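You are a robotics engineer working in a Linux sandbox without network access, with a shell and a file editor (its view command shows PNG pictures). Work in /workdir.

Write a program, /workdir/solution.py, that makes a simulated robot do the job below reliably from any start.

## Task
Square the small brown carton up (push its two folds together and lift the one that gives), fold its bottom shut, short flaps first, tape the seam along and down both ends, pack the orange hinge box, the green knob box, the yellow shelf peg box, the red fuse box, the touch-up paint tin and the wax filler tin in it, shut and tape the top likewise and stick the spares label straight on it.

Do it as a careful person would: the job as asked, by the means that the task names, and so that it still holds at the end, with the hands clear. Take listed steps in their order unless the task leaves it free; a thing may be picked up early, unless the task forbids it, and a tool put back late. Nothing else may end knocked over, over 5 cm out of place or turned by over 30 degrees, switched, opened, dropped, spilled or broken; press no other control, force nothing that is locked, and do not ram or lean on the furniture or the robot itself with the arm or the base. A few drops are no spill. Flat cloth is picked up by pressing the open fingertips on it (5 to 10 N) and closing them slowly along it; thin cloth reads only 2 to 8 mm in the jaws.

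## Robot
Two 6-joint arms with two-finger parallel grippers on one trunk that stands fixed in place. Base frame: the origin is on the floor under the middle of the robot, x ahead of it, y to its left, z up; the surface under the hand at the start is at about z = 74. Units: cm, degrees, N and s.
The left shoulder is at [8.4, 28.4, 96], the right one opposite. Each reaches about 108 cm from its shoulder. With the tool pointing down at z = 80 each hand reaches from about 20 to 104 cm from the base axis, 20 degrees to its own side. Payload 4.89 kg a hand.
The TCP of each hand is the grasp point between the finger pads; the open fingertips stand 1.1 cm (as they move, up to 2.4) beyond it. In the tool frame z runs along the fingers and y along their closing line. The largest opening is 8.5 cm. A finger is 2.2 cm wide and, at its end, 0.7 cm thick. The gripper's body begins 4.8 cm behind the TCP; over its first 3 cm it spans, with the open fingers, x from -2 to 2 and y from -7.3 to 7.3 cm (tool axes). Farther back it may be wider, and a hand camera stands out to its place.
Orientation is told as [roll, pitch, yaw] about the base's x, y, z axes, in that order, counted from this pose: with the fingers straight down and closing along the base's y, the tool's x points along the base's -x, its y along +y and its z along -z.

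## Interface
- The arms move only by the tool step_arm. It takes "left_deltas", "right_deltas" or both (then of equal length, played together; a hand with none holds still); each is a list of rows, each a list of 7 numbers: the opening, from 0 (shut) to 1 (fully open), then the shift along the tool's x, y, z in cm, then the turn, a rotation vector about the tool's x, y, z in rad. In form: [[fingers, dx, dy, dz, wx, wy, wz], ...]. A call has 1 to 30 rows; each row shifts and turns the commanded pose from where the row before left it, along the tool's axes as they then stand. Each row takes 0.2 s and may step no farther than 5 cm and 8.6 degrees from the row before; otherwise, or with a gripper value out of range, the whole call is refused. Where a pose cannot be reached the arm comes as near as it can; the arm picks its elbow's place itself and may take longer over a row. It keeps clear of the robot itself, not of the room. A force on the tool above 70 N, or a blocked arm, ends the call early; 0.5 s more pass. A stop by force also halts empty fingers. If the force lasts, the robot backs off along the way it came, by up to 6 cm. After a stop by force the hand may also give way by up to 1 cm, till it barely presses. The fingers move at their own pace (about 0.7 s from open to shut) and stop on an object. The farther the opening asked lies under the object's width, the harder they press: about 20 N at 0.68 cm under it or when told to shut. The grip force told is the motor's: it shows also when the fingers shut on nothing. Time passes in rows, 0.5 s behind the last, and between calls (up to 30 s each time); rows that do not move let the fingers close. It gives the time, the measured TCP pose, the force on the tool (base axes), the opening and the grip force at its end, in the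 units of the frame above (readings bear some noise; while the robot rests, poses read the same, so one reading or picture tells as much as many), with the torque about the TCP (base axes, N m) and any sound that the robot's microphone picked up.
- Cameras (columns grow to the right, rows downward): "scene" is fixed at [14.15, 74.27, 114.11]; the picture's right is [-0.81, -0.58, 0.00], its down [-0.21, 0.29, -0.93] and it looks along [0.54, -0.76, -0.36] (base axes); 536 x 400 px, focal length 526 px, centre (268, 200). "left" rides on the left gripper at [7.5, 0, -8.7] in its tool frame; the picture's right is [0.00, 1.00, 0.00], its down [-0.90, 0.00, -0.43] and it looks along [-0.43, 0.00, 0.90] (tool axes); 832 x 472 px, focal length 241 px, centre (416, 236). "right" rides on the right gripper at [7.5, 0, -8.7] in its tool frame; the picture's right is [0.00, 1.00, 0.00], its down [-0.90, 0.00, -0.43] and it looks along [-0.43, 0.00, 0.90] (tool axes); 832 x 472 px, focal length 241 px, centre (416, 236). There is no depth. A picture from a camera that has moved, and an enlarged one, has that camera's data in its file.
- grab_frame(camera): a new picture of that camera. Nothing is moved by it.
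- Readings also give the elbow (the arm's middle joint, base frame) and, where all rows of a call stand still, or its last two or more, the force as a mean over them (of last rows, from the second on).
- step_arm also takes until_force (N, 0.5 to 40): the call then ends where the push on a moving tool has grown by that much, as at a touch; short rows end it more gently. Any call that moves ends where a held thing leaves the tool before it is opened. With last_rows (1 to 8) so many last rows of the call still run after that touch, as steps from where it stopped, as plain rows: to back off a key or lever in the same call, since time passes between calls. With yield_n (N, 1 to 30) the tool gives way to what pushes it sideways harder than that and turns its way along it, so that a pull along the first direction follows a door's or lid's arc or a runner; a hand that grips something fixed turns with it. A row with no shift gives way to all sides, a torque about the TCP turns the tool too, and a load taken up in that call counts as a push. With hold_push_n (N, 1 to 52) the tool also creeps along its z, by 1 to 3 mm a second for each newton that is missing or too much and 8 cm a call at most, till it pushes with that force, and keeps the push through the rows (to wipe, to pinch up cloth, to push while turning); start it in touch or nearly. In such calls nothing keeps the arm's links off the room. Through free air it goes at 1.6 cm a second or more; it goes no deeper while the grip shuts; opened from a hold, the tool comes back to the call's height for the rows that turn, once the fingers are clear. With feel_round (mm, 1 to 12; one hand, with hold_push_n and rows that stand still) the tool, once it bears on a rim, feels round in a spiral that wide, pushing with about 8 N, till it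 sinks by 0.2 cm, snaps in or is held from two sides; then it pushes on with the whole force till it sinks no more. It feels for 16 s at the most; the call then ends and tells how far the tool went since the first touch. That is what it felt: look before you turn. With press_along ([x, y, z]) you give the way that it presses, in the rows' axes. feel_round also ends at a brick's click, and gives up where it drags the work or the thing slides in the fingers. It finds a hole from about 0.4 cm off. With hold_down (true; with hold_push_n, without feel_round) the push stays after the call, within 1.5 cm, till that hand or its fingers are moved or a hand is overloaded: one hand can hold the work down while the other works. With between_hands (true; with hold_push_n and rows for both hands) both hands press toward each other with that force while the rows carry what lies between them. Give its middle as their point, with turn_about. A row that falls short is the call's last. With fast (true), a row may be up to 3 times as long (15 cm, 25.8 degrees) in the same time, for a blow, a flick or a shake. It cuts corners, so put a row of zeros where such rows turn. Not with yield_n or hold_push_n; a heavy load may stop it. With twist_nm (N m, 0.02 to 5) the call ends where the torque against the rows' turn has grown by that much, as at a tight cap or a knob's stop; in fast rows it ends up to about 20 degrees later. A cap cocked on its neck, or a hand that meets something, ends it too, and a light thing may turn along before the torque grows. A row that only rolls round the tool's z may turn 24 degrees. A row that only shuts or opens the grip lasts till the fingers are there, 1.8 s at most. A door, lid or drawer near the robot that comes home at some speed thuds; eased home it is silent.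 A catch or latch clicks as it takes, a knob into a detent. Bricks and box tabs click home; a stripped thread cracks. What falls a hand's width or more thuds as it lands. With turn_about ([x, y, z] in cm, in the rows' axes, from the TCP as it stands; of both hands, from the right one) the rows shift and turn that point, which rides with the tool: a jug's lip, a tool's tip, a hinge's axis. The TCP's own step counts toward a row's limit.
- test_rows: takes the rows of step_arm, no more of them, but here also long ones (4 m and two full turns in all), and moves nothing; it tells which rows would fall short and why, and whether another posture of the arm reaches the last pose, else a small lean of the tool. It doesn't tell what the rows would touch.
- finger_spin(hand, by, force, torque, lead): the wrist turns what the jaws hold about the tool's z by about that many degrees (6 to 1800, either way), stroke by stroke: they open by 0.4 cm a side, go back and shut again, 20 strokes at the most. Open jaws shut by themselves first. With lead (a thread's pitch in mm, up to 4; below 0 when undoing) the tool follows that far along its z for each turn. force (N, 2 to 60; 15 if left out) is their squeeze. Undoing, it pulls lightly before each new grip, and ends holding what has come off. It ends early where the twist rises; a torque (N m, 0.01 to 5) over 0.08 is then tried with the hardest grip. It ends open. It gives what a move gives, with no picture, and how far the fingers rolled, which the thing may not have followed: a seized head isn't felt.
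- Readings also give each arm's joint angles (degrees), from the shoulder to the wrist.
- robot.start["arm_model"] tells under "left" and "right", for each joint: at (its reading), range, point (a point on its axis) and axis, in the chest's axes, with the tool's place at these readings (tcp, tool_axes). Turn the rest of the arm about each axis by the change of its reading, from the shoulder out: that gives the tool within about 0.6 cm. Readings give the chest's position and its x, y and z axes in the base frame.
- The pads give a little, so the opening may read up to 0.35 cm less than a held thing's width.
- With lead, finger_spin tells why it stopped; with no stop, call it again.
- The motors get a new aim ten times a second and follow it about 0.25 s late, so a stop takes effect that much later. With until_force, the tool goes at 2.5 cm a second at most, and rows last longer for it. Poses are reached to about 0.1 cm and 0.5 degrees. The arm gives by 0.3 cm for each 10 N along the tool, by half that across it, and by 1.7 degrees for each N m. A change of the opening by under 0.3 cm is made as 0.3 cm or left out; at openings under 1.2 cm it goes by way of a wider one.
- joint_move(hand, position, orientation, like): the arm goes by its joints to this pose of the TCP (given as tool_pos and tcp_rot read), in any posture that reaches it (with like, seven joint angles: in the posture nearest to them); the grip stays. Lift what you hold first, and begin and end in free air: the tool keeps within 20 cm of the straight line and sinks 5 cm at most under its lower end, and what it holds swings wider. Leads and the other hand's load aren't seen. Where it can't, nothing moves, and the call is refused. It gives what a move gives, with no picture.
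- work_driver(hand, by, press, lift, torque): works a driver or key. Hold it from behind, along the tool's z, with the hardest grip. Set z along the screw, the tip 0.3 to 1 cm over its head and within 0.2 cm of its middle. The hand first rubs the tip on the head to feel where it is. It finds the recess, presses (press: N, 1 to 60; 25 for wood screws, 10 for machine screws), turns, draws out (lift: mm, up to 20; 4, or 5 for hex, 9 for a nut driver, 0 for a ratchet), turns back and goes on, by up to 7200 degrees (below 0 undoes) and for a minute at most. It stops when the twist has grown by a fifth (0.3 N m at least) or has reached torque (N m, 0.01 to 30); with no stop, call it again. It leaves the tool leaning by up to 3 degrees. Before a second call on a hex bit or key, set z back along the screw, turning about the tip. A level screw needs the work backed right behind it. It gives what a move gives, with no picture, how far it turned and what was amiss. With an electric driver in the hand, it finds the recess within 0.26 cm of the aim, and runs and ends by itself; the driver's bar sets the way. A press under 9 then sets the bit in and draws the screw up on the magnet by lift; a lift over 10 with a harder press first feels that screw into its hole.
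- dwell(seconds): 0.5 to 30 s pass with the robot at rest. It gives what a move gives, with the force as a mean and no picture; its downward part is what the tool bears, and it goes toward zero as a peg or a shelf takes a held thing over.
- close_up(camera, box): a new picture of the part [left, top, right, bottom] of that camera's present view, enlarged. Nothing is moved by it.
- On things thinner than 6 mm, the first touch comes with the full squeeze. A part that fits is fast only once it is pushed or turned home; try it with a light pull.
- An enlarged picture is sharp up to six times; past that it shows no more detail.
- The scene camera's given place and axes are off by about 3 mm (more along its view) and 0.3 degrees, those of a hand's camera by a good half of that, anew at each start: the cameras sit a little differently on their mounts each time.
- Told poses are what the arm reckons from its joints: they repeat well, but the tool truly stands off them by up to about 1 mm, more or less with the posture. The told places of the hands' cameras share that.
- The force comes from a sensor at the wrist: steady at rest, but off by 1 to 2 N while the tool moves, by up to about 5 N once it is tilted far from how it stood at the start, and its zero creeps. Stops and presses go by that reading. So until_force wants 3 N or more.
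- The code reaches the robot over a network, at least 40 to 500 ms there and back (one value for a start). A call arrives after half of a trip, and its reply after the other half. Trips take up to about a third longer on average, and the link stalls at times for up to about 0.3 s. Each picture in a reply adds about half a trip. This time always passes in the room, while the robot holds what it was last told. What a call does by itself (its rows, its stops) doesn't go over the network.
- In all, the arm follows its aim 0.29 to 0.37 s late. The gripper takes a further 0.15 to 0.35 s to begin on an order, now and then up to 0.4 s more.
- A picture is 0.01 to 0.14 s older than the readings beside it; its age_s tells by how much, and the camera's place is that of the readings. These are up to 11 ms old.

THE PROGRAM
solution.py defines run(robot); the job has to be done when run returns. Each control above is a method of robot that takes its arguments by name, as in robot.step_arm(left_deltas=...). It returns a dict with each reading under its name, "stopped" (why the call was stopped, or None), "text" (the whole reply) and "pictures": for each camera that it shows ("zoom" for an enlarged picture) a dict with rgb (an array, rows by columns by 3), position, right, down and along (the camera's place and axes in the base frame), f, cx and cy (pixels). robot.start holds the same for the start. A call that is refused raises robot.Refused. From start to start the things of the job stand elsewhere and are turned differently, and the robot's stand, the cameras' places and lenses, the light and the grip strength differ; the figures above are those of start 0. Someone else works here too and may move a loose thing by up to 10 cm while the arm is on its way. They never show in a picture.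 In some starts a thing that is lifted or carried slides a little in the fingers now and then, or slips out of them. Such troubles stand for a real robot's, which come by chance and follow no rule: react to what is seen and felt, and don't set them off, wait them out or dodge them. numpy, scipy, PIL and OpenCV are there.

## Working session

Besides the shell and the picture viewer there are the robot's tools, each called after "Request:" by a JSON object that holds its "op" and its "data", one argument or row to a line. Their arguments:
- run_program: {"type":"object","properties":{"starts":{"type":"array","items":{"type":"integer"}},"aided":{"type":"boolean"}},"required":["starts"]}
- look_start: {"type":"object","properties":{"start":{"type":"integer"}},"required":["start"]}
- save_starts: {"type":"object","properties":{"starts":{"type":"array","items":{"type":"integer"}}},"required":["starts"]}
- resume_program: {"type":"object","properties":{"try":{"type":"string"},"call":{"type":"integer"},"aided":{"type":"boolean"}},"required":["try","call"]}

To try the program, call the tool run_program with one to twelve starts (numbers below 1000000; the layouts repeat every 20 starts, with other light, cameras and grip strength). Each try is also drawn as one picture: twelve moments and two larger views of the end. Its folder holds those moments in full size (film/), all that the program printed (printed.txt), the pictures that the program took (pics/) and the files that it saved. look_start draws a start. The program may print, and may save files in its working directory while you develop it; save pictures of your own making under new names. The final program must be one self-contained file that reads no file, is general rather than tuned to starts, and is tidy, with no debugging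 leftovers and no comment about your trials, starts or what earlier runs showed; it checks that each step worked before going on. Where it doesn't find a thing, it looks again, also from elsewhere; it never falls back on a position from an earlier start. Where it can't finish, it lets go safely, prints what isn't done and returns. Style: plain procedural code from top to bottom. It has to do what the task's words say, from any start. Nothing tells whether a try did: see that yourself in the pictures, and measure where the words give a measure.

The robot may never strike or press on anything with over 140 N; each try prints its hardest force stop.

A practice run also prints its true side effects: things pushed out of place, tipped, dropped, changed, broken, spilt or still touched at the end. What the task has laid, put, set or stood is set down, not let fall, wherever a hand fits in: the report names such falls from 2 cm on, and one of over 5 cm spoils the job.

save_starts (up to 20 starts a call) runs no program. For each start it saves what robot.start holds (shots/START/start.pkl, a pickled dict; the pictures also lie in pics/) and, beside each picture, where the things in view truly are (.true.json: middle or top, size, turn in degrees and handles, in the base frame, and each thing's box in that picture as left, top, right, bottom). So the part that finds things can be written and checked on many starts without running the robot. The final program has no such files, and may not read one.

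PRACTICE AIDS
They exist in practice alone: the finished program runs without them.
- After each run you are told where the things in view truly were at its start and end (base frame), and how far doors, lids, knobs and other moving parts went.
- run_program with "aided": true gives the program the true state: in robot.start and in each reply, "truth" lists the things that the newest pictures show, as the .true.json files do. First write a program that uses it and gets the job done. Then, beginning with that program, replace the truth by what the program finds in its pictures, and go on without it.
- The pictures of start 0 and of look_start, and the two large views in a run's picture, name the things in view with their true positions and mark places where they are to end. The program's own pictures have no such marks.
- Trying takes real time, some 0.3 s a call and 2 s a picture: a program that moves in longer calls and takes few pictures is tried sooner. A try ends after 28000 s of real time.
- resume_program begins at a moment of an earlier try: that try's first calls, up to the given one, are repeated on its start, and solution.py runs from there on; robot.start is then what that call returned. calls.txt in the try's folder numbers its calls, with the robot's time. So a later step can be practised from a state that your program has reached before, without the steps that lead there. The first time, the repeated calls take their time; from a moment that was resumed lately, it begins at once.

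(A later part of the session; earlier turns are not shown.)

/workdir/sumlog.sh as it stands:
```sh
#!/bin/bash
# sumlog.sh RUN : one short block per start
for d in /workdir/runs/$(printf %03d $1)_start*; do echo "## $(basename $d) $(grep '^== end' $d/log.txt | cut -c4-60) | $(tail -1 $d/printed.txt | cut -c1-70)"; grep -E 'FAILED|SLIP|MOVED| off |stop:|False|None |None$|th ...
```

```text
truly, at the start (base frame, cm): small brown carton middle [68.5, 10.2, 74.2], turned -90.0 degrees; orange hinge box middle [60.4, 40.9, 75.8], turned -101.0 degrees; small brown carton inside top [64.0, 10.2, 81.6], turned -90.0 degrees; green knob box middle [89.0, 30.9, 75.8], turned -44.0 degrees; yellow shelf peg box middle [55.1, 26.2, 75.3], turned -156.0 degrees; red fuse box middle [73.9, 25.6, 75.4], turned 44.0 degrees; touch-up paint tin middle [74.0, 43.2, 76.0], turned -168.0 degrees; wax filler tin middle [75.6, 35.8, 75.2], turned 65.0 degrees; spares label middle [74.2, -39.5, 81.5], turned -90.0 degrees; small brown carton back bottom flap middle [59.7, -4.3, 75.1], turned to 0.0 degrees (shut 90.0, open 0.0); small brown carton right bottom flap middle [60.1, -7.5, 74.4], turned to -0.0 degrees (shut 90.0, open 0.0); small brown carton back wall middle [68.5, -4.3, 75.1], turned to 178.0 degrees (shut 90.0, open 0.0); small brown carton left bottom flap middle [60.1, 13.5, 74.8], turned to 0.0 degrees (shut 90.0, open 0.0); small brown carton front bottom flap middle [59.7, 10.2, 74.2], turned to 0.0 degrees (shut 90.0, open 0.0); small brown carton left wall middle [68.5, 13.5, 74.8], turned to 2.0 degrees (shut 90.0, open 0.0); small brown carton back top flap middle [77.3, -4.3, 75.1], turned to 0.0 degrees (shut 90.0, open 0.0)
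truly, at the end (base frame, cm): small brown carton middle [55.6, 5.2, 86.4], turned -94.0 degrees; orange hinge box middle [60.4, 40.9, 75.8], turned -101.0 degrees; small brown carton inside top [63.0, 4.8, 90.9], turned -94.0 degrees; green knob box middle [89.0, 30.9, 75.8], turned -44.0 degrees; yellow shelf peg box middle [55.1, 26.2, 75.3], turned -156.0 degrees; red fuse box middle [81.0, 28.0, 75.4], turned 46.0 degrees; touch-up paint tin middle [74.0, 43.2, 76.0], turned -168.0 degrees; wax filler tin middle [75.6, 35.8, 75.2], turned 65.0 degrees; spares label middle [74.2, -39.5, 81.5], turned -90.0 degrees; small brown carton right bottom flap middle [62.6, -2.3, 90.6], turned to 97.3 degrees (shut 90.0, open 0.0); small brown carton front bottom flap middle [59.2, 5.0, 91.4], turned to 90.2 degrees (shut 90.0, open 0.0); small brown carton back bottom flap middle [66.7, 4.5, 91.4], turned to 90.2 degrees (shut 90.0, open 0.0); small brown carton right wall middle [62.3, -5.9, 86.4], turned to 89.7 degrees (shut 90.0, open 0.0); small brown carton left bottom flap middle [63.4, 11.7, 91.1], turned to 89.9 degrees (shut 90.0, open 0.0); small brown carton back wall middle [70.4, 4.2, 86.4], turned to 90.3 degrees (shut 90.0, open 0.0)
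truly, parts that move: small brown carton back bottom flap turns from 90 (shut) to 0 (open) degrees: 0 at the start, 0 to 90.3 on the way, 90.2 at the end; small brown carton right bottom flap turns from 90 (shut) to 0 (open) degrees: -0 at the start, -0 to 172 on the way, 97.3 at the end; small brown carton back wall turns from 90 (shut) to 0 (open) degrees: 178 at the start, 45 to 178 on the way, 90.3 at the end; small brown carton left bottom flap turns from 90 (shut) to 0 (open) degrees: 0 at the start, 0 to 155.5 on the way, 89.9 at the end; small brown carton front bottom flap turns from 90 (shut) to 0 (open) degrees: 0 at the start, 0 to 90.3 on the way, 90.2 at the end; small brown carton left wall turns from 90 (shut) to 0 (open) degrees: 2 at the start, 2 to 135 on the way, 89.7 at the end; small brown carton back top flap turns from 90 (shut) to 0 (open) degrees: 0 at the start, 0 to 0 on the way, 0 at the end; small brown carton left top flap turns from 90 (shut) to 0 (open) degrees: 0 at the start, 0 to 0 on the way, 0 at the end
Trouble at the step 'tape the bottom': the tape gun slipped out of the fingers.
Trouble at the step 'tape the bottom': the tape gun was not found.
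Trouble at the step 'tape the bottom': the tape gun was not found.
Trouble at the step 'tape the bottom': the tape gun was not found.
Trouble at the step 'tape the bottom': the tape gun was not found.
Not done: tape the bottom; stand it upright; pack it; fold the top shut; tape the top; stick the label on.

start 10: the program ran to its end; ended at 417 s after 221 calls; force stops 0; side effects: none; picture: runs/053_start10/film.png
truly, at the start (base frame, cm): small brown carton middle [63.9, 11.9, 74.2], turned -87.0 degrees; orange hinge box middle [53.5, 41.4, 75.8], turned 161.0 degrees; small brown carton inside top [59.5, 11.6, 81.6], turned -87.0 degrees; green knob box middle [75.7, 40.5, 75.8], turned -26.0 degrees; yellow shelf peg box middle [66.4, 39.9, 75.3], turned -136.0 degrees; red fuse box middle [82.3, 21.9, 75.4], turned 40.0 degrees; touch-up paint tin middle [81.6, 14.8, 76.0], turned 179.0 degrees; wax filler tin middle [72.2, 58.0, 75.2], turned -155.0 degrees; spares label middle [79.8, -38.1, 81.5], turned -85.0 degrees; small brown carton back bottom flap middle [56.1, -3.1, 75.1], turned to 0.0 degrees (shut 90.0, open 0.0); small brown carton back wall middle [64.8, -2.6, 75.1], turned to 178.0 degrees (shut 90.0, open 0.0); blue tape gun middle [68.3, -23.4, 76.9], turned 0.0 degrees; small brown carton back top flap middle [73.5, -2.0, 75.1], turned to 0.0 degrees (shut 90.0, open 0.0); small brown carton front bottom flap middle [55.2, 11.4, 74.2], turned to 0.0 degrees (shut 90.0, open 0.0); small brown carton left bottom flap middle [55.4, 14.7, 74.8], turned to 0.0 degrees (shut 90.0, open 0.0); small brown carton left wall middle [63.7, 15.2, 74.8], turned to 2.0 degrees (shut 90.0, open 0.0)
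truly, at the end (base frame, cm): small brown carton middle [70.3, 3.1, 86.4], turned 90.0 degrees; orange hinge box middle [53.5, 41.4, 75.8], turned 161.0 degrees; small brown carton inside top [62.9, 3.1, 90.9], turned 90.0 degrees; green knob box middle [75.7, 40.5, 75.8], turned -26.0 degrees; yellow shelf peg box middle [66.4, 39.9, 75.3], turned -136.0 degrees; red fuse box middle [82.3, 21.9, 75.4], turned 40.0 degrees; touch-up paint tin middle [81.6, 14.8, 76.0], turned 179.0 degrees; wax filler tin middle [72.2, 58.0, 75.2], turned -155.0 degrees; spares label middle [79.8, -38.1, 81.5], turned -85.0 degrees; small brown carton left bottom flap middle [62.9, -4.0, 91.1], turned to 90.0 degrees (shut 90.0, open 0.0); small brown carton back bottom flap middle [59.2, 3.0, 91.4], turned to 90.3 degrees (shut 90.0, open 0.0); small brown carton front bottom flap middle [66.6, 3.1, 91.4], turned to 90.3 degrees (shut 90.0, open 0.0); small brown carton left wall middle [62.9, -7.6, 86.4], turned to 90.0 degrees (shut 90.0, open 0.0); small brown carton back wall middle [55.5, 3.0, 86.4], turned to 90.0 degrees (shut 90.0, open 0.0); small brown carton right bottom flap middle [62.9, 10.1, 90.6], turned to 98.0 degrees (shut 90.0, open 0.0)
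truly, parts that move: small brown carton back bottom flap turns from 90 (shut) to 0 (open) degrees: 0 at the start, 0 to 90.3 on the way, 90.3 at the end; small brown carton back wall turns from 90 (shut) to 0 (open) degrees: 178 at the start, 45 to 178 on the way, 90 at the end; small brown carton back top flap turns from 90 (shut) to 0 (open) degrees: 0 at the start, 0 to 2.2 on the way, 1.5 at the end; small brown carton front bottom flap turns from 90 (shut) to 0 (open) degrees: 0 at the start, 0 to 90.4 on the way, 90.3 at the end; small brown carton left bottom flap turns from 90 (shut) to 0 (open) degrees: 0 at the start, 0 to 153.5 on the way, 90 at the end; small brown carton left wall turns from 90 (shut) to 0 (open) degrees: 2 at the start, 2 to 135 on the way, 90 at the end; small brown carton left top flap turns from 90 (shut) to 0 (open) degrees: 0 at the start, 0 to 0 on the way, 0 at the end; small brown carton front top flap turns from 90 (shut) to 0 (open) degrees: 0 at the start, 0 to 0.7 on the way, 0.3 at the end
Trouble at the step 'tape the bottom': the tape gun slipped out of the fingers.
Trouble at the step 'tape the bottom': the tape gun was not found.
Trouble at the step 'tape the bottom': the tape gun was not found.
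Trouble at the step 'tape the bottom': the tape gun was not found.
Trouble at the step 'tape the bottom': the tape gun was not found.
Not done: tape the bottom; stand it upright; pack it; fold the top shut; tape the top; stick the label on.

start 16: the program ran to its end; ended at 1697 s after 975 calls; force stops 0; side effects: none; picture: runs/053_start16/film.png
truly, at the start (base frame, cm): small brown carton middle [75.6, 22.5, 74.2], turned -88.0 degrees; orange hinge box middle [63.8, 60.0, 75.8], turned 153.0 degrees; small brown carton inside top [71.1, 22.4, 81.6], turned -88.0 degrees; green knob box middle [79.9, 39.6, 75.8], turned 65.0 degrees; yellow shelf peg box middle [63.0, 48.0, 75.3], turned -162.0 degrees; red fuse box middle [93.0, 19.8, 75.4], turned 149.0 degrees; touch-up paint tin middle [68.0, 38.5, 76.0], turned -4.0 degrees; wax filler tin middle [82.3, 53.0, 75.2], turned 58.0 degrees; spares label middle [75.5, -29.0, 81.5], turned -118.0 degrees; small brown carton left bottom flap middle [67.1, 25.4, 74.8], turned to 0.0 degrees (shut 90.0, open 0.0); small brown carton back bottom flap middle [67.5, 7.7, 75.1], turned to 0.0 degrees (shut 90.0, open 0.0); small brown carton right bottom flap middle [68.0, 4.5, 74.4], turned to -0.0 degrees (shut 90.0, open 0.0); small brown carton front bottom flap middle [66.8, 22.2, 74.2], turned to 0.0 degrees (shut 90.0, open 0.0); small brown carton back wall middle [76.2, 8.1, 75.1], turned to 178.0 degrees (shut 90.0, open 0.0); blue tape gun middle [76.2, -11.9, 76.9], turned 0.0 degrees; small brown carton left wall middle [75.5, 25.8, 74.8], turned to 2.0 degrees (shut 90.0, open 0.0)
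truly, at the end (base frame, cm): small brown carton middle [74.5, 9.8, 79.2], turned -89.0 degrees; spares label middle [63.4, 9.3, 84.5], turned 1.0 degrees; small brown carton left top flap middle [66.8, 16.7, 83.9], turned to 90.0 degrees (shut 90.0, open 0.0); small brown carton right top flap middle [67.3, 2.7, 83.9], turned to 90.0 degrees (shut 90.0, open 0.0); small brown carton front top flap middle [70.8, 9.7, 84.3], turned to 90.2 degrees (shut 90.0, open 0.0); small brown carton back top flap middle [63.3, 9.7, 84.3], turned to 90.3 degrees (shut 90.0, open 0.0); small brown carton left wall middle [66.8, 20.4, 79.2], turned to 90.7 degrees (shut 90.0, open 0.0); small brown carton right wall middle [67.3, -1.0, 79.2], turned to 90.7 degrees (shut 90.0, open 0.0); small brown carton back wall middle [59.6, 9.6, 79.2], turned to 89.3 degrees (shut 90.0, open 0.0); blue tape gun middle [76.6, -11.6, 76.9], turned 0.0 degrees; label dispenser middle [76.8, -29.7, 77.7], turned -118.0 degrees
truly, parts that move: small brown carton left bottom flap turns from 90 (shut) to 0 (open) degrees: 0 at the start, 0 to 164.3 on the way, 89.7 at the end; small brown carton back bottom flap turns from 90 (shut) to 0 (open) degrees: 0 at the start, 0 to 90.3 on the way, 90 at the end; small brown carton right bottom flap turns from 90 (shut) to 0 (open) degrees: -0 at the start, -0 to 160.4 on the way, 89.7 at the end; small brown carton front bottom flap turns from 90 (shut) to 0 (open) degrees: 0 at the start, 0 to 90.3 on the way, 90 at the end; small brown carton back wall turns from 90 (shut) to 0 (open) degrees: 178 at the start, 45 to 178 on the way, 89.3 at the end; small brown carton left wall turns from 90 (shut) to 0 (open) degrees: 2 at the start, 2 to 135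 on the way, 90.7 at the end; small brown carton left top flap turns from 90 (shut) to 0 (open) degrees: 0 at the start, 0 to 152.9 on the way, 90 at the end; small brown carton back top flap turns from 90 (shut) to 0 (open) degrees: 0 at the start, 0 to 90.3 on the way, 90.3 at the end
The carton is packed, taped and labelled.

start 17: the program ran to its end; ended at 3750 s after 1768 calls; force stops 0; side effects: none; picture: runs/053_start17/film.png
truly, at the start (base frame, cm): small brown carton middle [74.6, 11.3, 74.2], turned -93.0 degrees; orange hinge box middle [59.4, 34.6, 75.8], turned -135.0 degrees; small brown carton inside top [70.2, 11.5, 81.6], turned -93.0 degrees; green knob box middle [56.2, 51.4, 75.8], turned -60.0 degrees; yellow shelf peg box middle [80.4, 45.7, 75.3], turned -167.0 degrees; red fuse box middle [72.5, 28.2, 75.4], turned -29.0 degrees; touch-up paint tin middle [80.1, 58.2, 76.0], turned 41.0 degrees; wax filler tin middle [84.5, 36.1, 75.2], turned -127.0 degrees; spares label middle [74.6, -36.1, 81.5], turned -83.0 degrees; small brown carton back bottom flap middle [65.2, -2.8, 75.1], turned to 0.0 degrees (shut 90.0, open 0.0); small brown carton right bottom flap middle [65.4, -6.0, 74.4], turned to -0.0 degrees (shut 90.0, open 0.0); small brown carton back wall middle [73.9, -3.2, 75.1], turned to 178.0 degrees (shut 90.0, open 0.0); blue tape gun middle [71.4, -19.8, 76.9], turned -14.0 degrees; small brown carton front bottom flap middle [65.9, 11.7, 74.2], turned to 0.0 degrees (shut 90.0, open 0.0); small brown carton left bottom flap middle [66.5, 14.9, 74.8], turned to 0.0 degrees (shut 90.0, open 0.0); small brown carton back top flap middle [82.7, -3.6, 75.1], turned to 0.0 degrees (shut 90.0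, open 0.0)
truly, at the end (base frame, cm): small brown carton middle [70.4, 3.7, 79.2], turned -89.0 degrees; spares label middle [59.6, 3.3, 84.5], turned 2.0 degrees; small brown carton right top flap middle [63.2, -3.2, 83.9], turned to 89.9 degrees (shut 90.0, open 0.0); small brown carton left top flap middle [62.8, 10.7, 83.9], turned to 89.9 degrees (shut 90.0, open 0.0); small brown carton front top flap middle [66.7, 3.6, 84.3], turned to 90.2 degrees (shut 90.0, open 0.0); small brown carton back top flap middle [59.3, 3.9, 84.3], turned to 90.3 degrees (shut 90.0, open 0.0); small brown carton right wall middle [63.1, -6.9, 79.2], turned to 91.3 degrees (shut 90.0, open 0.0); small brown carton left wall middle [62.9, 14.4, 79.2], turned to 91.3 degrees (shut 90.0, open 0.0); small brown carton back wall middle [55.6, 3.8, 79.2], turned to 88.7 degrees (shut 90.0, open 0.0); blue tape gun middle [71.7, -19.9, 76.9], turned -14.0 degrees; label dispenser middle [76.0, -35.9, 77.7], turned -83.0 degrees
truly, parts that move: small brown carton back bottom flap turns from 90 (shut) to 0 (open) degrees: 0 at the start, 0 to 90.3 on the way, 90 at the end; small brown carton right bottom flap turns from 90 (shut) to 0 (open) degrees: -0 at the start, -0 to 164.9 on the way, 89.7 at the end; small brown carton back wall turns from 90 (shut) to 0 (open) degrees: 178 at the start, 45 to 178 on the way, 88.7 at the end; small brown carton front bottom flap turns from 90 (shut) to 0 (open) degrees: 0 at the start, 0 to 90.4 on the way, 90 at the end; small brown carton left bottom flap turns from 90 (shut) to 0 (open) degrees: 0 at the start, 0 to 161.4 on the way, 89.7 at the end; small brown carton back top flap turns from 90 (shut) to 0 (open) degrees: 0 at the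 start, 0 to 90.3 on the way, 90.3 at the end; small brown carton left wall turns from 90 (shut) to 0 (open) degrees: 2 at the start, 2 to 135 on the way, 91.3 at the end; small brown carton left top flap turns from 90 (shut) to 0 (open) degrees: 0 at the start, 0 to 153.1 on the way, 89.9 at the end
Trouble at the step 'tape the top': the tape would not stick.
Trouble at the step 'tape the top': the tape would not stick.
The carton is packed, taped and labelled.

start 18: the program ran to its end; ended at 1179 s after 620 calls; force stops 0; side effects: none; picture: runs/053_start18/film.png
truly, at the start (base frame, cm): small brown carton middle [71.0, 18.4, 74.2], turned -124.0 degrees; orange hinge box middle [67.4, 49.8, 75.8], turned -93.0 degrees; small brown carton inside top [67.3, 20.9, 81.6], turned -124.0 degrees; green knob box middle [75.6, 35.6, 75.8], turned -49.0 degrees; yellow shelf peg box middle [58.4, 48.6, 75.3], turned -100.0 degrees; red fuse box middle [66.2, 37.6, 75.4], turned 173.0 degrees; touch-up paint tin middle [86.3, 33.4, 76.0], turned 158.0 degrees; wax filler tin middle [55.4, 31.8, 75.2], turned 23.0 degrees; spares label middle [74.1, -30.7, 81.5], turned -111.0 degrees; small brown carton back wall middle [62.9, 6.4, 75.1], turned to 178.0 degrees (shut 90.0, open 0.0); small brown carton right bottom flap middle [54.1, 8.4, 74.4], turned to -0.0 degrees (shut 90.0, open 0.0); small brown carton back bottom flap middle [55.6, 11.3, 75.1], turned to 0.0 degrees (shut 90.0, open 0.0); small brown carton back top flap middle [70.2, 1.5, 75.1], turned to 0.0 degrees (shut 90.0, open 0.0); small brown carton front bottom flap middle [63.7, 23.3, 74.2], turned to 0.0 degrees (shut 90.0, open 0.0); blue tape gun middle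 [72.5, -16.8, 76.9], turned 3.0 degrees; small brown carton left wall middle [72.8, 21.1, 74.8], turned to 2.0 degrees (shut 90.0, open 0.0)
truly, at the end (base frame, cm): small brown carton middle [70.4, 6.9, 79.2], turned -89.0 degrees; spares label middle [59.6, 6.6, 84.5], turned 2.0 degrees; small brown carton left top flap middle [62.8, 13.9, 83.9], turned to 90.0 degrees (shut 90.0, open 0.0); small brown carton right top flap middle [63.2, 0.0, 83.9], turned to 90.0 degrees (shut 90.0, open 0.0); small brown carton front top flap middle [66.7, 6.9, 84.3], turned to 90.2 degrees (shut 90.0, open 0.0); small brown carton back top flap middle [59.2, 7.0, 84.3], turned to 90.3 degrees (shut 90.0, open 0.0); small brown carton left wall middle [62.8, 17.6, 79.2], turned to 91.1 degrees (shut 90.0, open 0.0); small brown carton right wall middle [63.2, -3.7, 79.2], turned to 91.1 degrees (shut 90.0, open 0.0); small brown carton back wall middle [55.6, 7.0, 79.2], turned to 88.9 degrees (shut 90.0, open 0.0); blue tape gun middle [72.8, -17.0, 76.9], turned 3.0 degrees; label dispenser middle [75.5, -31.3, 77.7], turned -111.0 degrees
truly, parts that move: small brown carton back wall turns from 90 (shut) to 0 (open) degrees: 178 at the start, 45 to 178 on the way, 88.9 at the end; small brown carton right bottom flap turns from 90 (shut) to 0 (open) degrees: -0 at the start, -0 to 157.4 on the way, 89.7 at the end; small brown carton back bottom flap turns from 90 (shut) to 0 (open) degrees: 0 at the start, 0 to 90.3 on the way, 90 at the end; small brown carton back top flap turns from 90 (shut) to 0 (open) degrees: 0 at the start, 0 to 90.3 on the way, 90.3 at the end; small brown carton front bottom flap turns from 90 (shut) to 0 (open) degrees: 0 at the start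, 0 to 90.3 on the way, 90 at the end; small brown carton left wall turns from 90 (shut) to 0 (open) degrees: 2 at the start, 2 to 135 on the way, 91.1 at the end; small brown carton left top flap turns from 90 (shut) to 0 (open) degrees: 0 at the start, 0 to 153 on the way, 90 at the end; small brown carton left bottom flap turns from 90 (shut) to 0 (open) degrees: 0 at the start, 0 to 168.9 on the way, 89.7 at the end
The carton is packed, taped and labelled.

start 19: the program ran to its end; ended at 1653 s after 976 calls; force stops 0; side effects: none; picture: runs/053_start19/film.png
truly, at the start (base frame, cm): small brown carton middle [69.7, 14.7, 74.2], turned -72.0 degrees; orange hinge box middle [59.9, 45.1, 75.8], turned -50.0 degrees; small brown carton inside top [65.4, 13.3, 81.6], turned -72.0 degrees; green knob box middle [79.2, 44.8, 75.8], turned 121.0 degrees; yellow shelf peg box middle [80.9, 32.7, 75.3], turned -172.0 degrees; red fuse box middle [70.7, 36.8, 75.4], turned 51.0 degrees; touch-up paint tin middle [85.0, 21.8, 76.0], turned -149.0 degrees; wax filler tin middle [62.0, 35.4, 75.2], turned -24.0 degrees; spares label middle [82.4, -34.4, 81.5], turned -111.0 degrees; small brown carton back bottom flap middle [65.8, -1.8, 75.1], turned to 0.0 degrees (shut 90.0, open 0.0); blue tape gun middle [72.9, -17.3, 76.9], turned 13.0 degrees; small brown carton back wall middle [74.1, 0.9, 75.1], turned to 178.0 degrees (shut 90.0, open 0.0); small brown carton front bottom flap middle [61.3, 12.0, 74.2], turned to 0.0 degrees (shut 90.0, open 0.0); small brown carton left bottom flap middle [60.7, 15.2, 74.8], turned to 0.0 degrees (shut 90.0, open 0.0); small brown carton left wall middle [68.7, 17.8, 74.8], turned to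 2.0 degrees (shut 90.0, open 0.0); small brown carton left top flap middle [76.6, 20.3, 74.8], turned to 0.0 degrees (shut 90.0, open 0.0)
truly, at the end (base frame, cm): small brown carton middle [70.8, 3.7, 79.2], turned -89.0 degrees; spares label middle [59.9, 3.3, 84.5], turned 1.0 degrees; small brown carton right top flap middle [63.5, -3.3, 83.9], turned to 89.8 degrees (shut 90.0, open 0.0); small brown carton left top flap middle [63.2, 10.7, 83.9], turned to 89.8 degrees (shut 90.0, open 0.0); small brown carton front top flap middle [67.1, 3.6, 84.3], turned to 89.9 degrees (shut 90.0, open 0.0); small brown carton back top flap middle [59.6, 3.8, 84.3], turned to 90.1 degrees (shut 90.0, open 0.0); small brown carton right wall middle [63.5, -7.0, 79.2], turned to 90.9 degrees (shut 90.0, open 0.0); small brown carton left wall middle [63.2, 14.4, 79.2], turned to 90.9 degrees (shut 90.0, open 0.0); small brown carton back wall middle [55.9, 3.7, 79.2], turned to 89.1 degrees (shut 90.0, open 0.0); blue tape gun middle [73.0, -17.0, 76.9], turned 13.0 degrees
truly, parts that move: small brown carton back bottom flap turns from 90 (shut) to 0 (open) degrees: 0 at the start, 0 to 90.4 on the way, 90 at the end; small brown carton back wall turns from 90 (shut) to 0 (open) degrees: 178 at the start, 45 to 178 on the way, 89.1 at the end; small brown carton front bottom flap turns from 90 (shut) to 0 (open) degrees: 0 at the start, 0 to 90.3 on the way, 90 at the end; small brown carton left bottom flap turns from 90 (shut) to 0 (open) degrees: 0 at the start, 0 to 160.5 on the way, 89.7 at the end; small brown carton left wall turns from 90 (shut) to 0 (open) degrees: 2 at the start, 2 to 135 on the way, 90.9 at the end; small brown carton left top flap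 turns from 90 (shut) to 0 (open) degrees: 0 at the start, 0 to 153.1 on the way, 89.8 at the end; small brown carton back top flap turns from 90 (shut) to 0 (open) degrees: 0 at the start, 0 to 90.3 on the way, 90.1 at the end; small brown carton right wall turns from 90 (shut) to 0 (open) degrees: 2 at the start, 2 to 92.5 on the way, 90.9 at the end
Trouble at the step 'pack it': the yellow shelf peg box slipped out of the fingers.
Trouble at the step 'pack it': the yellow shelf peg box slipped out of the fingers.
Trouble at the step 'pack it': the touch-up paint tin slipped out of the fingers.
Trouble at the step 'pack it': the touch-up paint tin could not be picked up.
Trouble at the step 'pack it': the touch-up paint tin could not be picked up.
Trouble at the step 'pack it': the touch-up paint tin could not be picked up.
Trouble at the step 'pack it': the touch-up paint tin could not be picked up.
The carton is packed, taped and labelled.
```

```bash
cd /workdir; ./sumlog.sh 53 150 16
```

```text
## 053_start0 end (call 716, clock 1260, real 1523)  | The carton is packed, taped and labelled.
== 5 stand it upright (call 236, clock 420, real 500) {'left': (42, 'j3', 153), 'right': (5, 'j6', 226)}
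   #323 SLIP stopped in row 4 (left hand): the held thing left  56.0,27.1,98.1
   #323 heard: thud
FAILED #323 Failed('the green knob box slipped out of the fingers')
  #333 see_item red None
== 9 stick the label on (call 631, clock 1136, real 1359) {'left': (38, 'j3', 545), 'right': (2, 'j6', 621)}
## 053_start10 end (call 221, clock 417, real 488)  | Not done: tape the bottom; stand it upright; pack it; fold the top shu
   #114 SLIP stopped in row 8 (right hand): the held thing left 62.4,-25.2,86.2
   #114 heard: thud
FAILED #114 Failed('the tape gun slipped out of the fingers')
   #153 MOVED blue tape gun [67.4, -30.9, 77.0] [64.3, -28.6, 76.7]
  #155 see_gun None sh 0.8787546753883362 true [[55.0, -31.0, 76.1]] 24.0 176
  #159 see_gun None sh 0.8787546753883362 true [[55.0, -31.0, 76.1]] 24.0 176
  #162 see_gun None sh 0.8787546753883362 true [[55.0, -31.0, 76.1]] 24.0 176
  #165 see_gun None sh 0.8787546753883362 true [[55.0, -31.0, 76.1]] 24.0 176
FAILED #165 Failed('the tape gun was not found')
  #173 see_gun None sh 0.9054562449455261 true [[54.4, -30.1, 76.1]] 23.0 176
  #177 see_gun None sh 0.9054562449455261 true [[54.4, -30.1, 76.1]] 23.0 176
  #180 see_gun None sh 0.9054562449455261 true [[54.4, -30.1, 76.1]] 23.0 176
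  #183 see_gun None sh 0.9054562449455261 true [[54.4, -30.1, 76.1]] 23.0 176
FAILED #183 Failed('the tape gun was not found')
   #189 MOVED blue tape gun [63.6, -28.0, 76.7] [63.0, -27.2, 76.8]
  #191 see_gun None sh 0.8787359595298767 true [[53.7, -29.1, 76.1]] 22.0 174
## 053_start16 end (call 975, clock 1697, real 2125)  | The carton is packed, taped and labelled.
  #264 see_item wax None
  #266 see_item wax None
## 053_start17 end (call 1768, clock 3750, real 4977)  | The carton is packed, taped and labelled.
  #263 see_item ora None
FAILED #988 Failed('the tape would not stick')
FAILED #1557 Failed('the tape would not stick')
## 053_start18 end (call 620, clock 1179, real 1419)  | The carton is packed, taped and labelled.
  #250 see_item wax None
## 053_start19 end (call 976, clock 1653, real 1880)  | The carton is packed, taped and labelled.
   #337 SLIP stopped in row 4 (left hand): the held thing left  81.1,32.9,82.8
FAILED #337 Failed('the yellow shelf peg box slipped out of the fingers')
   #357 SLIP stopped in row 6 (left hand): the held thing left  81.2,32.9,98.0
   #357 heard: thud
FAILED #357 Failed('the yellow shelf peg box slipped out of the fingers')
   #443 SLIP stopped in row 7 (left hand): the held thing left  71.4,11.8,98.0
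   #443 heard: thud
FAILED #443 Failed('the touch-up paint tin slipped out of the fingers')
  #456 see_item tou None
  #462 see_item tou None
  #468 see_item tou None
  #474 see_item tou None
  #480 see_item tou None
  #483 see_item tou None
  #485 see_item tou None
  #490 see_item tou None
## 053_start3 end (call 633, clock 1186, real 1387)  | The carton is packed, taped and labelled.
== 9 stick the label on (call 548, clock 1055, real 1230) {'left': (41, 'j3', 461), 'right': (7, 'j6', 538)}
## 053_start5 end (call 641, clock 1121, real 1320)  | The carton is packed, taped and labelled.
  #238 see_item wax None
   #293 MOVED orange hinge box [75.2, 34.7, 75.8] [77.3, 41.9, 75.8]
## 053_start6 end (call 342, clock 630, real 639)  | Not done: tape the bottom; stand it upright; pack it; fold the top shu
   #122 SLIP stopped in row 8 (right hand): the held thing left 63.3,-17.9,86.3
   #122 heard: thud
FAILED #122 Failed('the tape gun slipped out of the fingers')
  #163 see_gun None sh 0.41,0.39 true [[61.3, -30.5, 77.7]] 30.0 3
FAILED #201 Failed('the tape gun could not be picked up')
FAILED #245 Failed('the tape gun could not be picked up')
  #254 see_gun None sh 0.40,0.33 true [[61.3, -30.5, 77.7]] 30.0 3
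FAILED #292 Failed('the tape gun could not be picked up')
FAILED #338 Failed('the tape gun could not be picked up')
## 053_start7 end (call 624, clock 1140, real 1382)  | The carton is packed, taped and labelled.
  #237 see_item ora None
## 053_start8 end (call 642, clock 1190, real 1397)  | The carton is packed, taped and labelled.
   #297 SLIP stopped in row 12 (left hand): the held thing left 67.4,12.8,97.8
   #297 heard: thud
FAILED #297 Failed('the green knob box slipped out of the fingers')
  #307 see_item tou None
## 053_start9 end (call 174, clock 301, real 312)  | Not done: tape the bottom; stand it upright; pack it; fold the top shu
   #27 MOVED red fuse box [73.9, 25.6, 75.4] [81.0, 28.0, 75.4]
   #98 SLIP stopped in row 8 (right hand): the held thing left 60.6,-30.1,104.0
   #98 heard: rip, snap, thud
FAILED #98 Failed('the tape gun slipped out of the fingers')
   #99 heard: thud, thud
  #108 see_gun None sh 0.9699791669845581 true [[61.4, -12.4, 117.4]] 82.0 91
  #112 see_gun None sh 0.9699791669845581 true [[61.4, -12.4, 117.4]] 82.0 91
  #115 see_gun None sh 0.9699791669845581 true [[61.4, -12.4, 117.4]] 82.0 91
  #118 see_gun None sh 0.9699791669845581 true [[61.4, -12.4, 117.4]] 82.0 91
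FAILED #118 Failed('the tape gun was not found')
  #126 see_gun None sh 0.971709132194519 true [[61.4, -12.4, 117.4]] 82.0 91
  #130 see_gun None sh 0.971709132194519 true [[61.4, -12.4, 117.4]] 82.0 91
  #133 see_gun None sh 0.971709132194519 true [[61.4, -12.4, 117.4]] 82.0 91
  #136 see_gun None sh 0.971709132194519 true [[61.4, -12.4, 117.4]] 82.0 91
FAILED #136 Failed('the tape gun was not found')
  #144 see_gun None sh 0.9508837461471558 true [[61.4, -12.4, 117.4]] 82.0 91
```

```bash
cd /workdir && for s in 6 10 9; do echo "#### $s"; sed -n '/tape the bottom/,$p' runs/053_start$s/log.txt | head -42 | cut -c1-170; done; sed -n 108,126p runs/053_start10/calls.txt | cut -c1-250
```

```text
#### 6
== 4 tape the bottom (call 65, clock 135, real 151) 
  #68 see_carton 62.46,7.75,-4.37 share 0.90 true c 55.2,8.1,86.4 y-94.0 t90 bbf=43 fbf=44 lbf=89 bw=89 lw=91 rbf=90 rw=91
  #68 tape_shows False
  #71 see_gun 59.8,-18.2,1.9,1.0 sh 0.73,0.25 true [[59.9, -18.2, 76.9]] 2.0 0
  #76 take_gun w 2.20
  #78 see_carton 62.48,7.74,-4.86 share 0.90 true c 55.2,8.1,86.4 y-94.0 t90 bbf=43 fbf=44 lbf=89 lw=91 rbf=90 rw=91
  #80 sight_gun True lean 41.6 {'tilt': 93}
  #83 hold_shut 0.1,-1.4,14.1 z -0.96
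  #93 hold_shut -0.4,4.4,14.8 z -0.88
  #118 tape_stroke roller -0.08,-0.56,0.00
   #122 SLIP stopped in row 8 (right hand): the held thing left 63.3,-17.9,86.3
   #122 heard: thud
FAILED #122 Failed('the tape gun slipped out of the fingers')
== 4 tape the bottom (call 126, clock 247, real 301) 
  #129 see_carton 62.54,7.74,-4.15 share 0.85 true c 55.3,8.1,86.4 y-94.0 t90 bbf=90 fbf=90 lbf=90 bw=89 lw=91 rbf=90 rw=91
  #129 tape_shows True
  #129 tape_shows False
  #136 carry True
  #139 see_carton 62.93,7.57,50.14 share 0.91 true c 58.5,1.8,86.4 y-40.0 t90 bbf=90 fbf=90 lbf=90 bw=89 lw=91 rbf=90 rw=91
  #146 carry True
  #149 see_carton 63.00,7.44,-49.49 share 0.83 true c 68.0,1.9,86.4 y40.0 t90 bbf=90 fbf=90 lbf=90 bw=89 lw=91 rbf=90 rw=91
  #156 carry True
  #160 see_carton 62.85,7.47,-0.20 share 0.87 true c 70.4,7.5,86.4 y90.0 t90 bbf=90 fbf=90 lbf=90 bw=89 lw=91 rbf=90 rw=91
  #160 tape_shows False
  #163 see_gun None sh 0.41,0.39 true [[61.3, -30.5, 77.7]] 30.0 3
  #167 see_gun 66.4,-34.1,57.6,1.0 sh 0.51,0.44 true [[61.3, -30.5, 77.7]] 30.0 3
  #169 see_gun 65.3,-33.4,51.5,1.0 sh 0.61,0.40 true [[61.3, -30.5, 77.7]] 30.0 3
  #174 see_gun 65.4,-33.5,52.0,1.0 sh 0.59,0.41 true [[61.3, -30.5, 77.7]] 30.0 3
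  #179 see_gun 65.4,-33.5,52.2,1.0 sh 0.58,0.39 true [[61.3, -30.5, 77.7]] 30.0 3
  #184 see_gun 65.3,-33.5,51.8,1.0 sh 0.64,0.40 true [[61.3, -30.5, 77.7]] 30.0 3
  #189 see_gun 65.4,-33.5,52.2,1.0 sh 0.56,0.42 true [[61.3, -30.5, 77.7]] 30.0 3
  #194 see_gun 65.4,-33.5,52.1,1.0 sh 0.59,0.41 true [[61.3, -30.5, 77.7]] 30.0 3
  #199 see_gun 65.3,-33.5,51.7,1.0 sh 0.60,0.42 true [[61.3, -30.5, 77.7]] 30.0 3
FAILED #201 Failed('the tape gun could not be picked up')
== 4 tape the bottom (call 205, clock 394, real 434) 
  #208 see_carton 62.86,7.49,-0.29 share 0.87 true c 70.4,7.5,86.4 y90.0 t90 bbf=90 fbf=90 lbf=90 bw=89 lw=91 rbf=90 rw=91
  #208 tape_shows False
  #210 see_gun 65.4,-33.5,52.1,1.0 sh 0.64,0.43 true [[61.3, -30.5, 77.7]] 30.0 3
  #215 see_gun 65.4,-33.5,52.1,1.0 sh 0.60,0.41 true [[61.3, -30.5, 77.7]] 30.0 3
  #220 see_gun 65.2,-33.4,51.3,1.0 sh 0.58,0.42 true [[61.3, -30.5, 77.7]] 30.0 3
  #225 see_gun 65.4,-33.5,52.3,1.0 sh 0.59,0.42 true [[61.3, -30.5, 77.7]] 30.0 3
  #230 see_gun 65.4,-33.5,52.1,1.0 sh 0.63,0.44 true [[61.3, -30.5, 77.7]] 30.0 3
#### 10
== 4 tape the bottom (call 56, clock 123, real 145) 
  #59 see_carton 62.88,3.55,-2.32 share 0.95 true c 55.4,3.9,86.4 y-92.0 t90 bbf=43 bw=90 fbf=43 lbf=87 lw=90 rbf=98 rw=90
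  #59 tape_shows False
  #62 see_gun 58.9,-25.2,-0.2,1.0 sh 0.73,0.25 true [[59.0, -25.2, 76.9]] 0.0 0
  #67 take_gun w 2.20
  #69 see_carton 62.84,3.76,-2.52 share 0.92 true c 55.4,3.9,86.4 y-92.0 t90 bbf=43 fbf=43 lbf=87 lw=90 rbf=98 rw=90
  #73 sight_gun True lean 33.2 {'tilt': 91}
  #77 hold_shut -1.5,0.4,17.2 z -1.22
  #87 hold_shut -0.7,1.4,14.4 z -0.90
  #110 tape_stroke roller -0.36,-0.81,0.00
   #114 SLIP stopped in row 8 (right hand): the held thing left 62.4,-25.2,86.2
   #114 heard: thud
FAILED #114 Failed('the tape gun slipped out of the fingers')
== 4 tape the bottom (call 118, clock 242, real 295) 
  #121 see_carton 62.87,3.54,-2.19 share 0.95 true c 55.4,3.9,86.4 y-92.0 t90 bbf=90 bw=90 fbf=90 lbf=90 lw=90 rbf=98 rw=90
  #121 tape_shows True
  #121 tape_shows False
  #128 carry True
  #131 see_carton 62.95,2.93,50.26 share 0.92 true c 58.2,-2.7,86.4 y-40.0 t90 bbf=90 bw=90 fbf=90 lbf=90 lw=90 rbf=98 rw=90
  #138 carry True
  #141 see_carton 62.98,2.92,-50.17 share 0.84 true c 67.7,-2.6,86.4 y40.0 t90 bbf=90 bw=90 fbf=90 lbf=90 lw=90 rbf=98 rw=90
  #148 carry True
  #152 see_carton 62.91,2.98,0.21 share 0.88 true c 70.3,3.1,86.4 y90.0 t90 bbf=90 bw=90 fbf=90 lbf=90 lw=90 rbf=98 rw=90
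  #152 tape_shows False
   #153 MOVED blue tape gun [67.4, -30.9, 77.0] [64.3, -28.6, 76.7]
  #155 see_gun None sh 0.8787546753883362 true [[55.0, -31.0, 76.1]] 24.0 176
  #159 see_gun None sh 0.8787546753883362 true [[55.0, -31.0, 76.1]] 24.0 176
  #162 see_gun None sh 0.8787546753883362 true [[55.0, -31.0, 76.1]] 24.0 176
  #165 see_gun None sh 0.8787546753883362 true [[55.0, -31.0, 76.1]] 24.0 176
FAILED #165 Failed('the tape gun was not found')
== 4 tape the bottom (call 167, clock 340, real 406) 
  #170 see_carton 62.91,3.00,0.20 share 0.91 true c 70.3,3.1,86.4 y90.0 t90 bbf=90 bw=90 fbf=90 lbf=90 lw=90 rbf=98 rw=90
  #170 tape_shows False
  #173 see_gun None sh 0.9054562449455261 true [[54.4, -30.1, 76.1]] 23.0 176
  #177 see_gun None sh 0.9054562449455261 true [[54.4, -30.1, 76.1]] 23.0 176
  #180 see_gun None sh 0.9054562449455261 true [[54.4, -30.1, 76.1]] 23.0 176
  #183 see_gun None sh 0.9054562449455261 true [[54.4, -30.1, 76.1]] 23.0 176
FAILED #183 Failed('the tape gun was not found')
== 4 tape the bottom (call 185, clock 365, real 432) 
  #188 see_carton 62.90,2.98,0.22 share 0.88 true c 70.3,3.1,86.4 y90.0 t90 bbf=90 bw=90 fbf=90 lbf=90 lw=90 rbf=98 rw=90
  #188 tape_shows False
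   #189 MOVED blue tape gun [63.6, -28.0, 76.7] [63.0, -27.2, 76.8]
#### 9
== 4 tape the bottom (call 74, clock 148, real 161) 
  #77 see_carton 62.80,3.59,-2.67 share 0.93 true c 55.4,4.0,86.4 y-93.0 t90 bbf=44 rbf=98 bw=90 lbf=86 fbf=43 lw=90 rw=90
  #77 tape_shows False
  #80 see_gun 62.1,-27.1,1.6,1.0 sh 0.76,0.29 true [[62.1, -27.2, 76.9]] 2.0 0
  #85 take_gun w 2.20
  #87 see_carton 62.75,3.58,-3.01 share 0.93 true c 55.4,4.0,86.4 y-93.0 t90 bbf=44 rbf=98 lbf=86 fbf=43 lw=90 rw=90
  #89 sight_gun True lean 40.7 {'tilt': 93}
  #93 hold_shut -0.1,-3.1,13.9 z -1.09
   #98 SLIP stopped in row 8 (right hand): the held thing left 60.6,-30.1,104.0
   #98 heard: rip, snap, thud
FAILED #98 Failed('the tape gun slipped out of the fingers')
   #99 heard: thud, thud
== 4 tape the bottom (call 102, clock 203, real 230) 
  #105 see_carton 62.97,4.73,-3.37 share 0.97 true c 55.6,5.2,86.4 y-94.0 t90 bbf=90 rbf=97 bw=90 lbf=90 fbf=90 lw=90 rw=90
  #105 tape_shows False
  #108 see_gun None sh 0.9699791669845581 true [[61.4, -12.4, 117.4]] 82.0 91
  #112 see_gun None sh 0.9699791669845581 true [[61.4, -12.4, 117.4]] 82.0 91
  #115 see_gun None sh 0.9699791669845581 true [[61.4, -12.4, 117.4]] 82.0 91
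  #118 see_gun None sh 0.9699791669845581 true [[61.4, -12.4, 117.4]] 82.0 91
FAILED #118 Failed('the tape gun was not found')
== 4 tape the bottom (call 120, clock 226, real 250) 
  #123 see_carton 62.96,4.72,-3.52 share 0.97 true c 55.6,5.2,86.4 y-94.0 t90 bbf=90 rbf=97 bw=90 lbf=90 fbf=90 lw=90 rw=90
  #123 tape_shows False
  #126 see_gun None sh 0.971709132194519 true [[61.4, -12.4, 117.4]] 82.0 91
  #130 see_gun None sh 0.971709132194519 true [[61.4, -12.4, 117.4]] 82.0 91
  #133 see_gun None sh 0.971709132194519 true [[61.4, -12.4, 117.4]] 82.0 91
  #136 see_gun None sh 0.971709132194519 true [[61.4, -12.4, 117.4]] 82.0 91
FAILED #136 Failed('the tape gun was not found')
== 4 tape the bottom (call 138, clock 252, real 270) 
  #141 see_carton 62.98,4.73,-3.50 share 0.95 true c 55.6,5.2,86.4 y-94.0 t90 bbf=90 rbf=97 bw=90 lbf=90 fbf=90 lw=90 rw=90
  #141 tape_shows False
  #144 see_gun None sh 0.9508837461471558 true [[61.4, -12.4, 117.4]] 82.0 91
  #148 see_gun None sh 0.9508837461471558 true [[61.4, -12.4, 117.4]] 82.0 91
  #151 see_gun None sh 0.9508837461471558 true [[61.4, -12.4, 117.4]] 82.0 91
  #154 see_gun None sh 0.9508837461471558 true [[61.4, -12.4, 117.4]] 82.0 91
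FAILED #154 Failed('the tape gun was not found')
== 4 tape the bottom (call 156, clock 278, real 291) 
  #159 see_carton 62.96,4.73,-3.48 share 0.96 true c 55.6,5.2,86.4 y-94.0 t90 bbf=90 rbf=97 bw=90 lbf=90 fbf=90 lw=90 rw=90
  #159 tape_shows False
  #162 see_gun None sh 0.9605560898780823 true [[61.4, -12.4, 117.4]] 82.0 91
  #166 see_gun None sh 0.9605560898780823 true [[61.4, -12.4, 117.4]] 82.0 91
  #169 see_gun None sh 0.9605560898780823 true [[61.4, -12.4, 117.4]] 82.0 91
108 219.2 s step_arm
109 220.4 s step_arm
110 222.3 s step_arm
111 223.9 s step_arm
112 226.4 s step_arm
113 232.4 s step_arm
114 235.2 s step_arm
115 237.2 s step_arm
116 238.4 s step_arm
117 240.1 s step_arm
118 242.1 s step_arm
119 245.5 s step_arm
120 245.8 s grab_frame
121 246.3 s grab_frame
122 248.4 s step_arm
123 254.0 s step_arm
124 256.4 s step_arm
125 261.6 s step_arm
126 263.2 s step_arm
```

```bash
cd /workdir && ls runs/053_start10 runs/053_start10/film runs/053_start10/pics | head -90; grep -h "SLIP" runs/05[0-3]_start*/log.txt | cut -c1-140; cat mont.py
```

```text
runs/053_start10:
calls.txt
film
film.png
log.txt
pics
printed.txt
solution.py
state0.pkl
state1.pkl
state2.pkl
state3.pkl
state4.pkl
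stateF114.pkl
stateF165.pkl
stateF183.pkl
stateF201.pkl
stateF219.pkl

runs/053_start10/film:
00_0s.png
01_29s.png
02_49s.png
03_77s.png
04_103s.png
05_123s.png
06_155s.png
07_183s.png
08_232s.png
09_293s.png
10_344s.png
11_417s.png

runs/053_start10/pics:
000_left.json
000_left.png
000_right.json
000_right.png
000_scene.json
000_scene.png
003_left.json
003_left.png
004_right.json
004_right.png
007_left.json
007_left.png
008_right.json
008_right.png
027_left.json
027_left.png
028_right.json
028_right.png
041_left.json
041_left.png
042_right.json
042_right.png
058_left.json
058_left.png
059_right.json
059_right.png
076_left.json
076_left.png
077_right.json
077_right.png
081_right.json
081_right.png
089_left.json
089_left.png
092_zoom.json
092_zoom.png
095_zoom.json
095_zoom.png
150_left.json
150_left.png
151_right.json
151_right.png
161_left.json
161_left.png
162_right.json
162_right.png
173_left.json
173_left.png
174_right.json
174_right.png
185_left.json
185_left.png
186_right.json
186_right.png
189_right.json
189_right.png
   #446 SLIP stopped in row 4 (left hand): the held thing left  67.1,-16.4,108.4
   #537 SLIP stopped in row 4 (left hand): the held thing left  67.3,-17.2,108.7
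   #239 SLIP stopped in row 4 (left hand): the held thing left  90.1,35.7,82.9
   #269 SLIP stopped in row 4 (left hand): the held thing left  69.3,29.4,83.6
   #283 SLIP stopped in row 4 (left hand): the held thing left  69.2,29.4,83.5
   #317 SLIP stopped in row 4 (left hand): the held thing left  87.6,36.4,93.3
   #347 SLIP stopped in row 6 (left hand): the held thing left  95.2,27.6,100.1
   #288 SLIP stopped in row 8 (left hand): the held thing left  72.2,21.7,100.0
   #367 SLIP stopped in row 9 (left hand): the held thing left  58.8,19.3,99.9
   #171 SLIP stopped in row 1 (right hand): the held thing left 62.7,-29.8,97.8
   #294 SLIP stopped in row 4 (left hand): the held thing left  60.4,41.0,93.2
   #361 SLIP stopped in row 7 (left hand): the held thing left  66.9,21.0,100.0
   #323 SLIP stopped in row 4 (left hand): the held thing left  56.0,27.1,98.1
   #114 SLIP stopped in row 8 (right hand): the held thing left 62.4,-25.2,86.2
   #337 SLIP stopped in row 4 (left hand): the held thing left  81.1,32.9,82.8
   #357 SLIP stopped in row 6 (left hand): the held thing left  81.2,32.9,98.0
   #443 SLIP stopped in row 7 (left hand): the held thing left  71.4,11.8,98.0
   #122 SLIP stopped in row 8 (right hand): the held thing left 63.3,-17.9,86.3
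   #297 SLIP stopped in row 12 (left hand): the held thing left 67.4,12.8,97.8
   #98 SLIP stopped in row 8 (right hand): the held thing left 60.6,-30.1,104.0
import sys
from PIL import Image
def mont(files,out,cols,w=None):
    ims=[Image.open(f).convert('RGB') for f in files]
    if w: ims=[i.resize((w,int(i.height*w/i.width)),Image.LANCZOS) for i in ims]
    W=max(i.width for i in ims);H=max(i.height for i in ims)
    M=Image.new('RGB',(W*cols,H*((len(ims)+cols-1)//cols)))
    for k,i in enumerate(ims): M.paste(i,((k%cols)*W,(k//cols)*H))
    M.save(out)
if __name__=='__main__':
    mont(sys.argv[4:],sys.argv[1],int(sys.argv[2]),int(sys.argv[3]))
```

View /workdir/runs/053_start10/film.png

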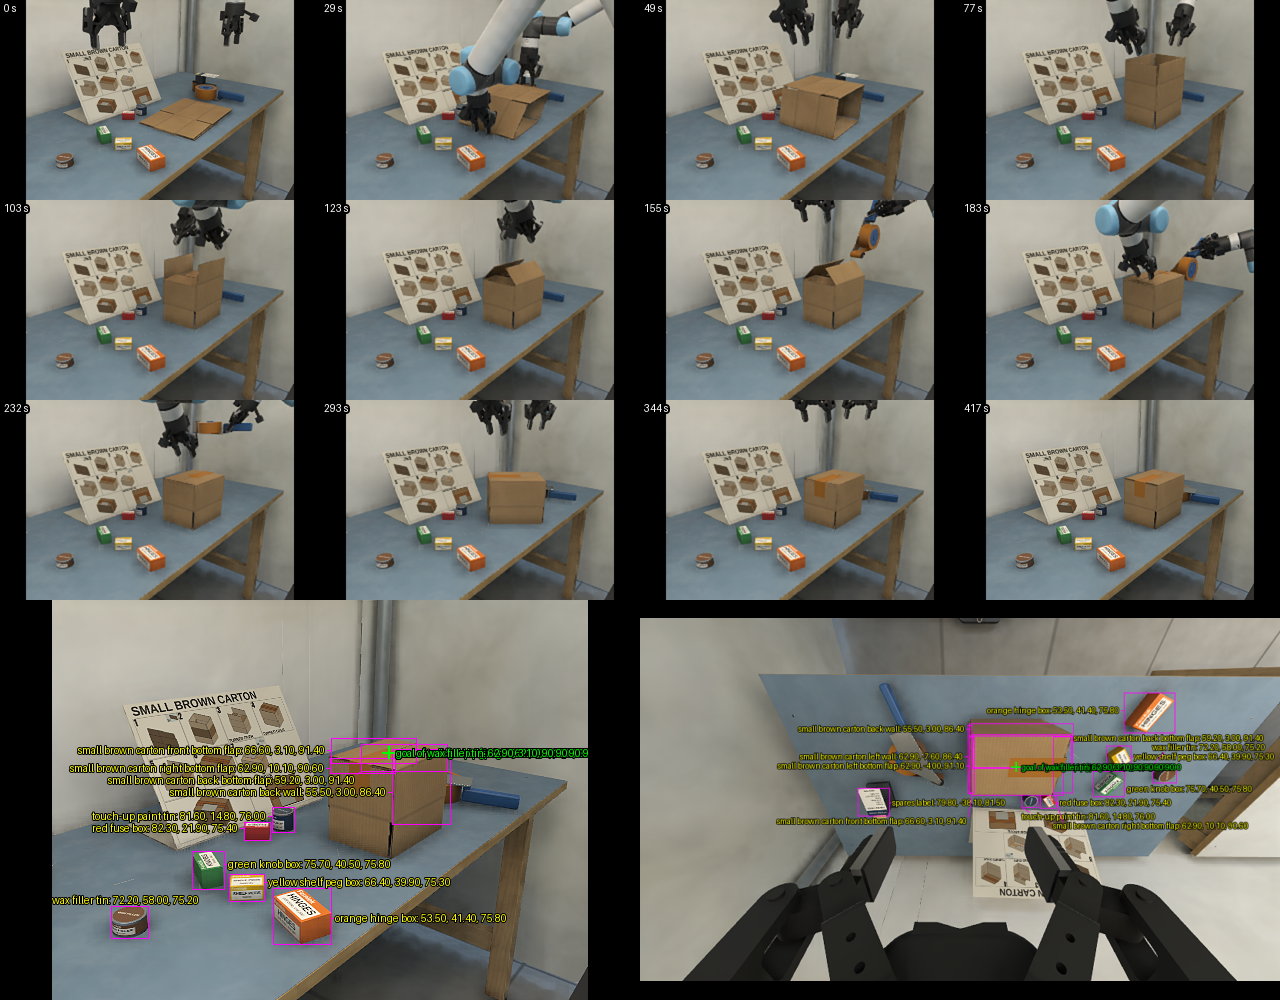

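```bash
cd /workdir && ls runs/053_start10/pics | tail -n +60 | grep png | tr '\n' ' '; echo; ls runs/053_start6/pics | grep png | tr '\n' ' '; python3 mont.py v/a.png 2 832 runs/053_start10/pics/189_right.png $(ls runs/053_start10/pics/*right.png | sed -n 13p) $(ls runs/053_start6/pics/*right.png | sed -n '13p;15p')
```

```text
194_right.png 196_left.png 197_right.png 199_left.png 200_right.png 204_left.png 205_right.png 209_right.png 212_left.png 213_right.png 215_left.png 216_right.png 218_left.png 220_right.png 224_left.png 225_right.png 228_right.png 231_left.png 233_right.png 235_left.png 236_right.png 238_left.png 239_right.png 243_left.png 244_right.png 247_right.png 251_left.png 252_right.png 254_left.png 255_right.png 257_left.png 258_right.png 
000_left.png 000_right.png 000_scene.png 003_left.png 004_right.png 007_left.png 008_right.png 018_left.png 019_right.png 038_left.png 039_right.png 052_left.png 054_right.png 070_left.png 071_right.png 087_left.png 088_right.png 092_right.png 100_left.png 103_zoom.png 159_left.png 160_right.png 170_left.png 171_right.png 181_left.png 182_right.png 194_left.png 195_right.png 198_right.png 202_left.png 203_right.png 205_right.png 210_right.png 216_right.png 221_right.png 227_right.png 232_right.png 237_right.png 246_left.png 247_right.png 249_right.png 255_right.png 260_right.png 265_right.png 271_right.png 276_right.png 282_right.png 287_right.png 292_left.png 293_right.png 296_right.png 300_left.png 301_right.png 303_right.png 308_right.png 313_right.png 319_right.png 324_right.png 329_right.png 335_right.png 343_left.png 344_right.png 346_right.png 352_right.png 357_right.png 362_right.png 367_right.png 373_right.png 378_right.png 383_right.png 
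```

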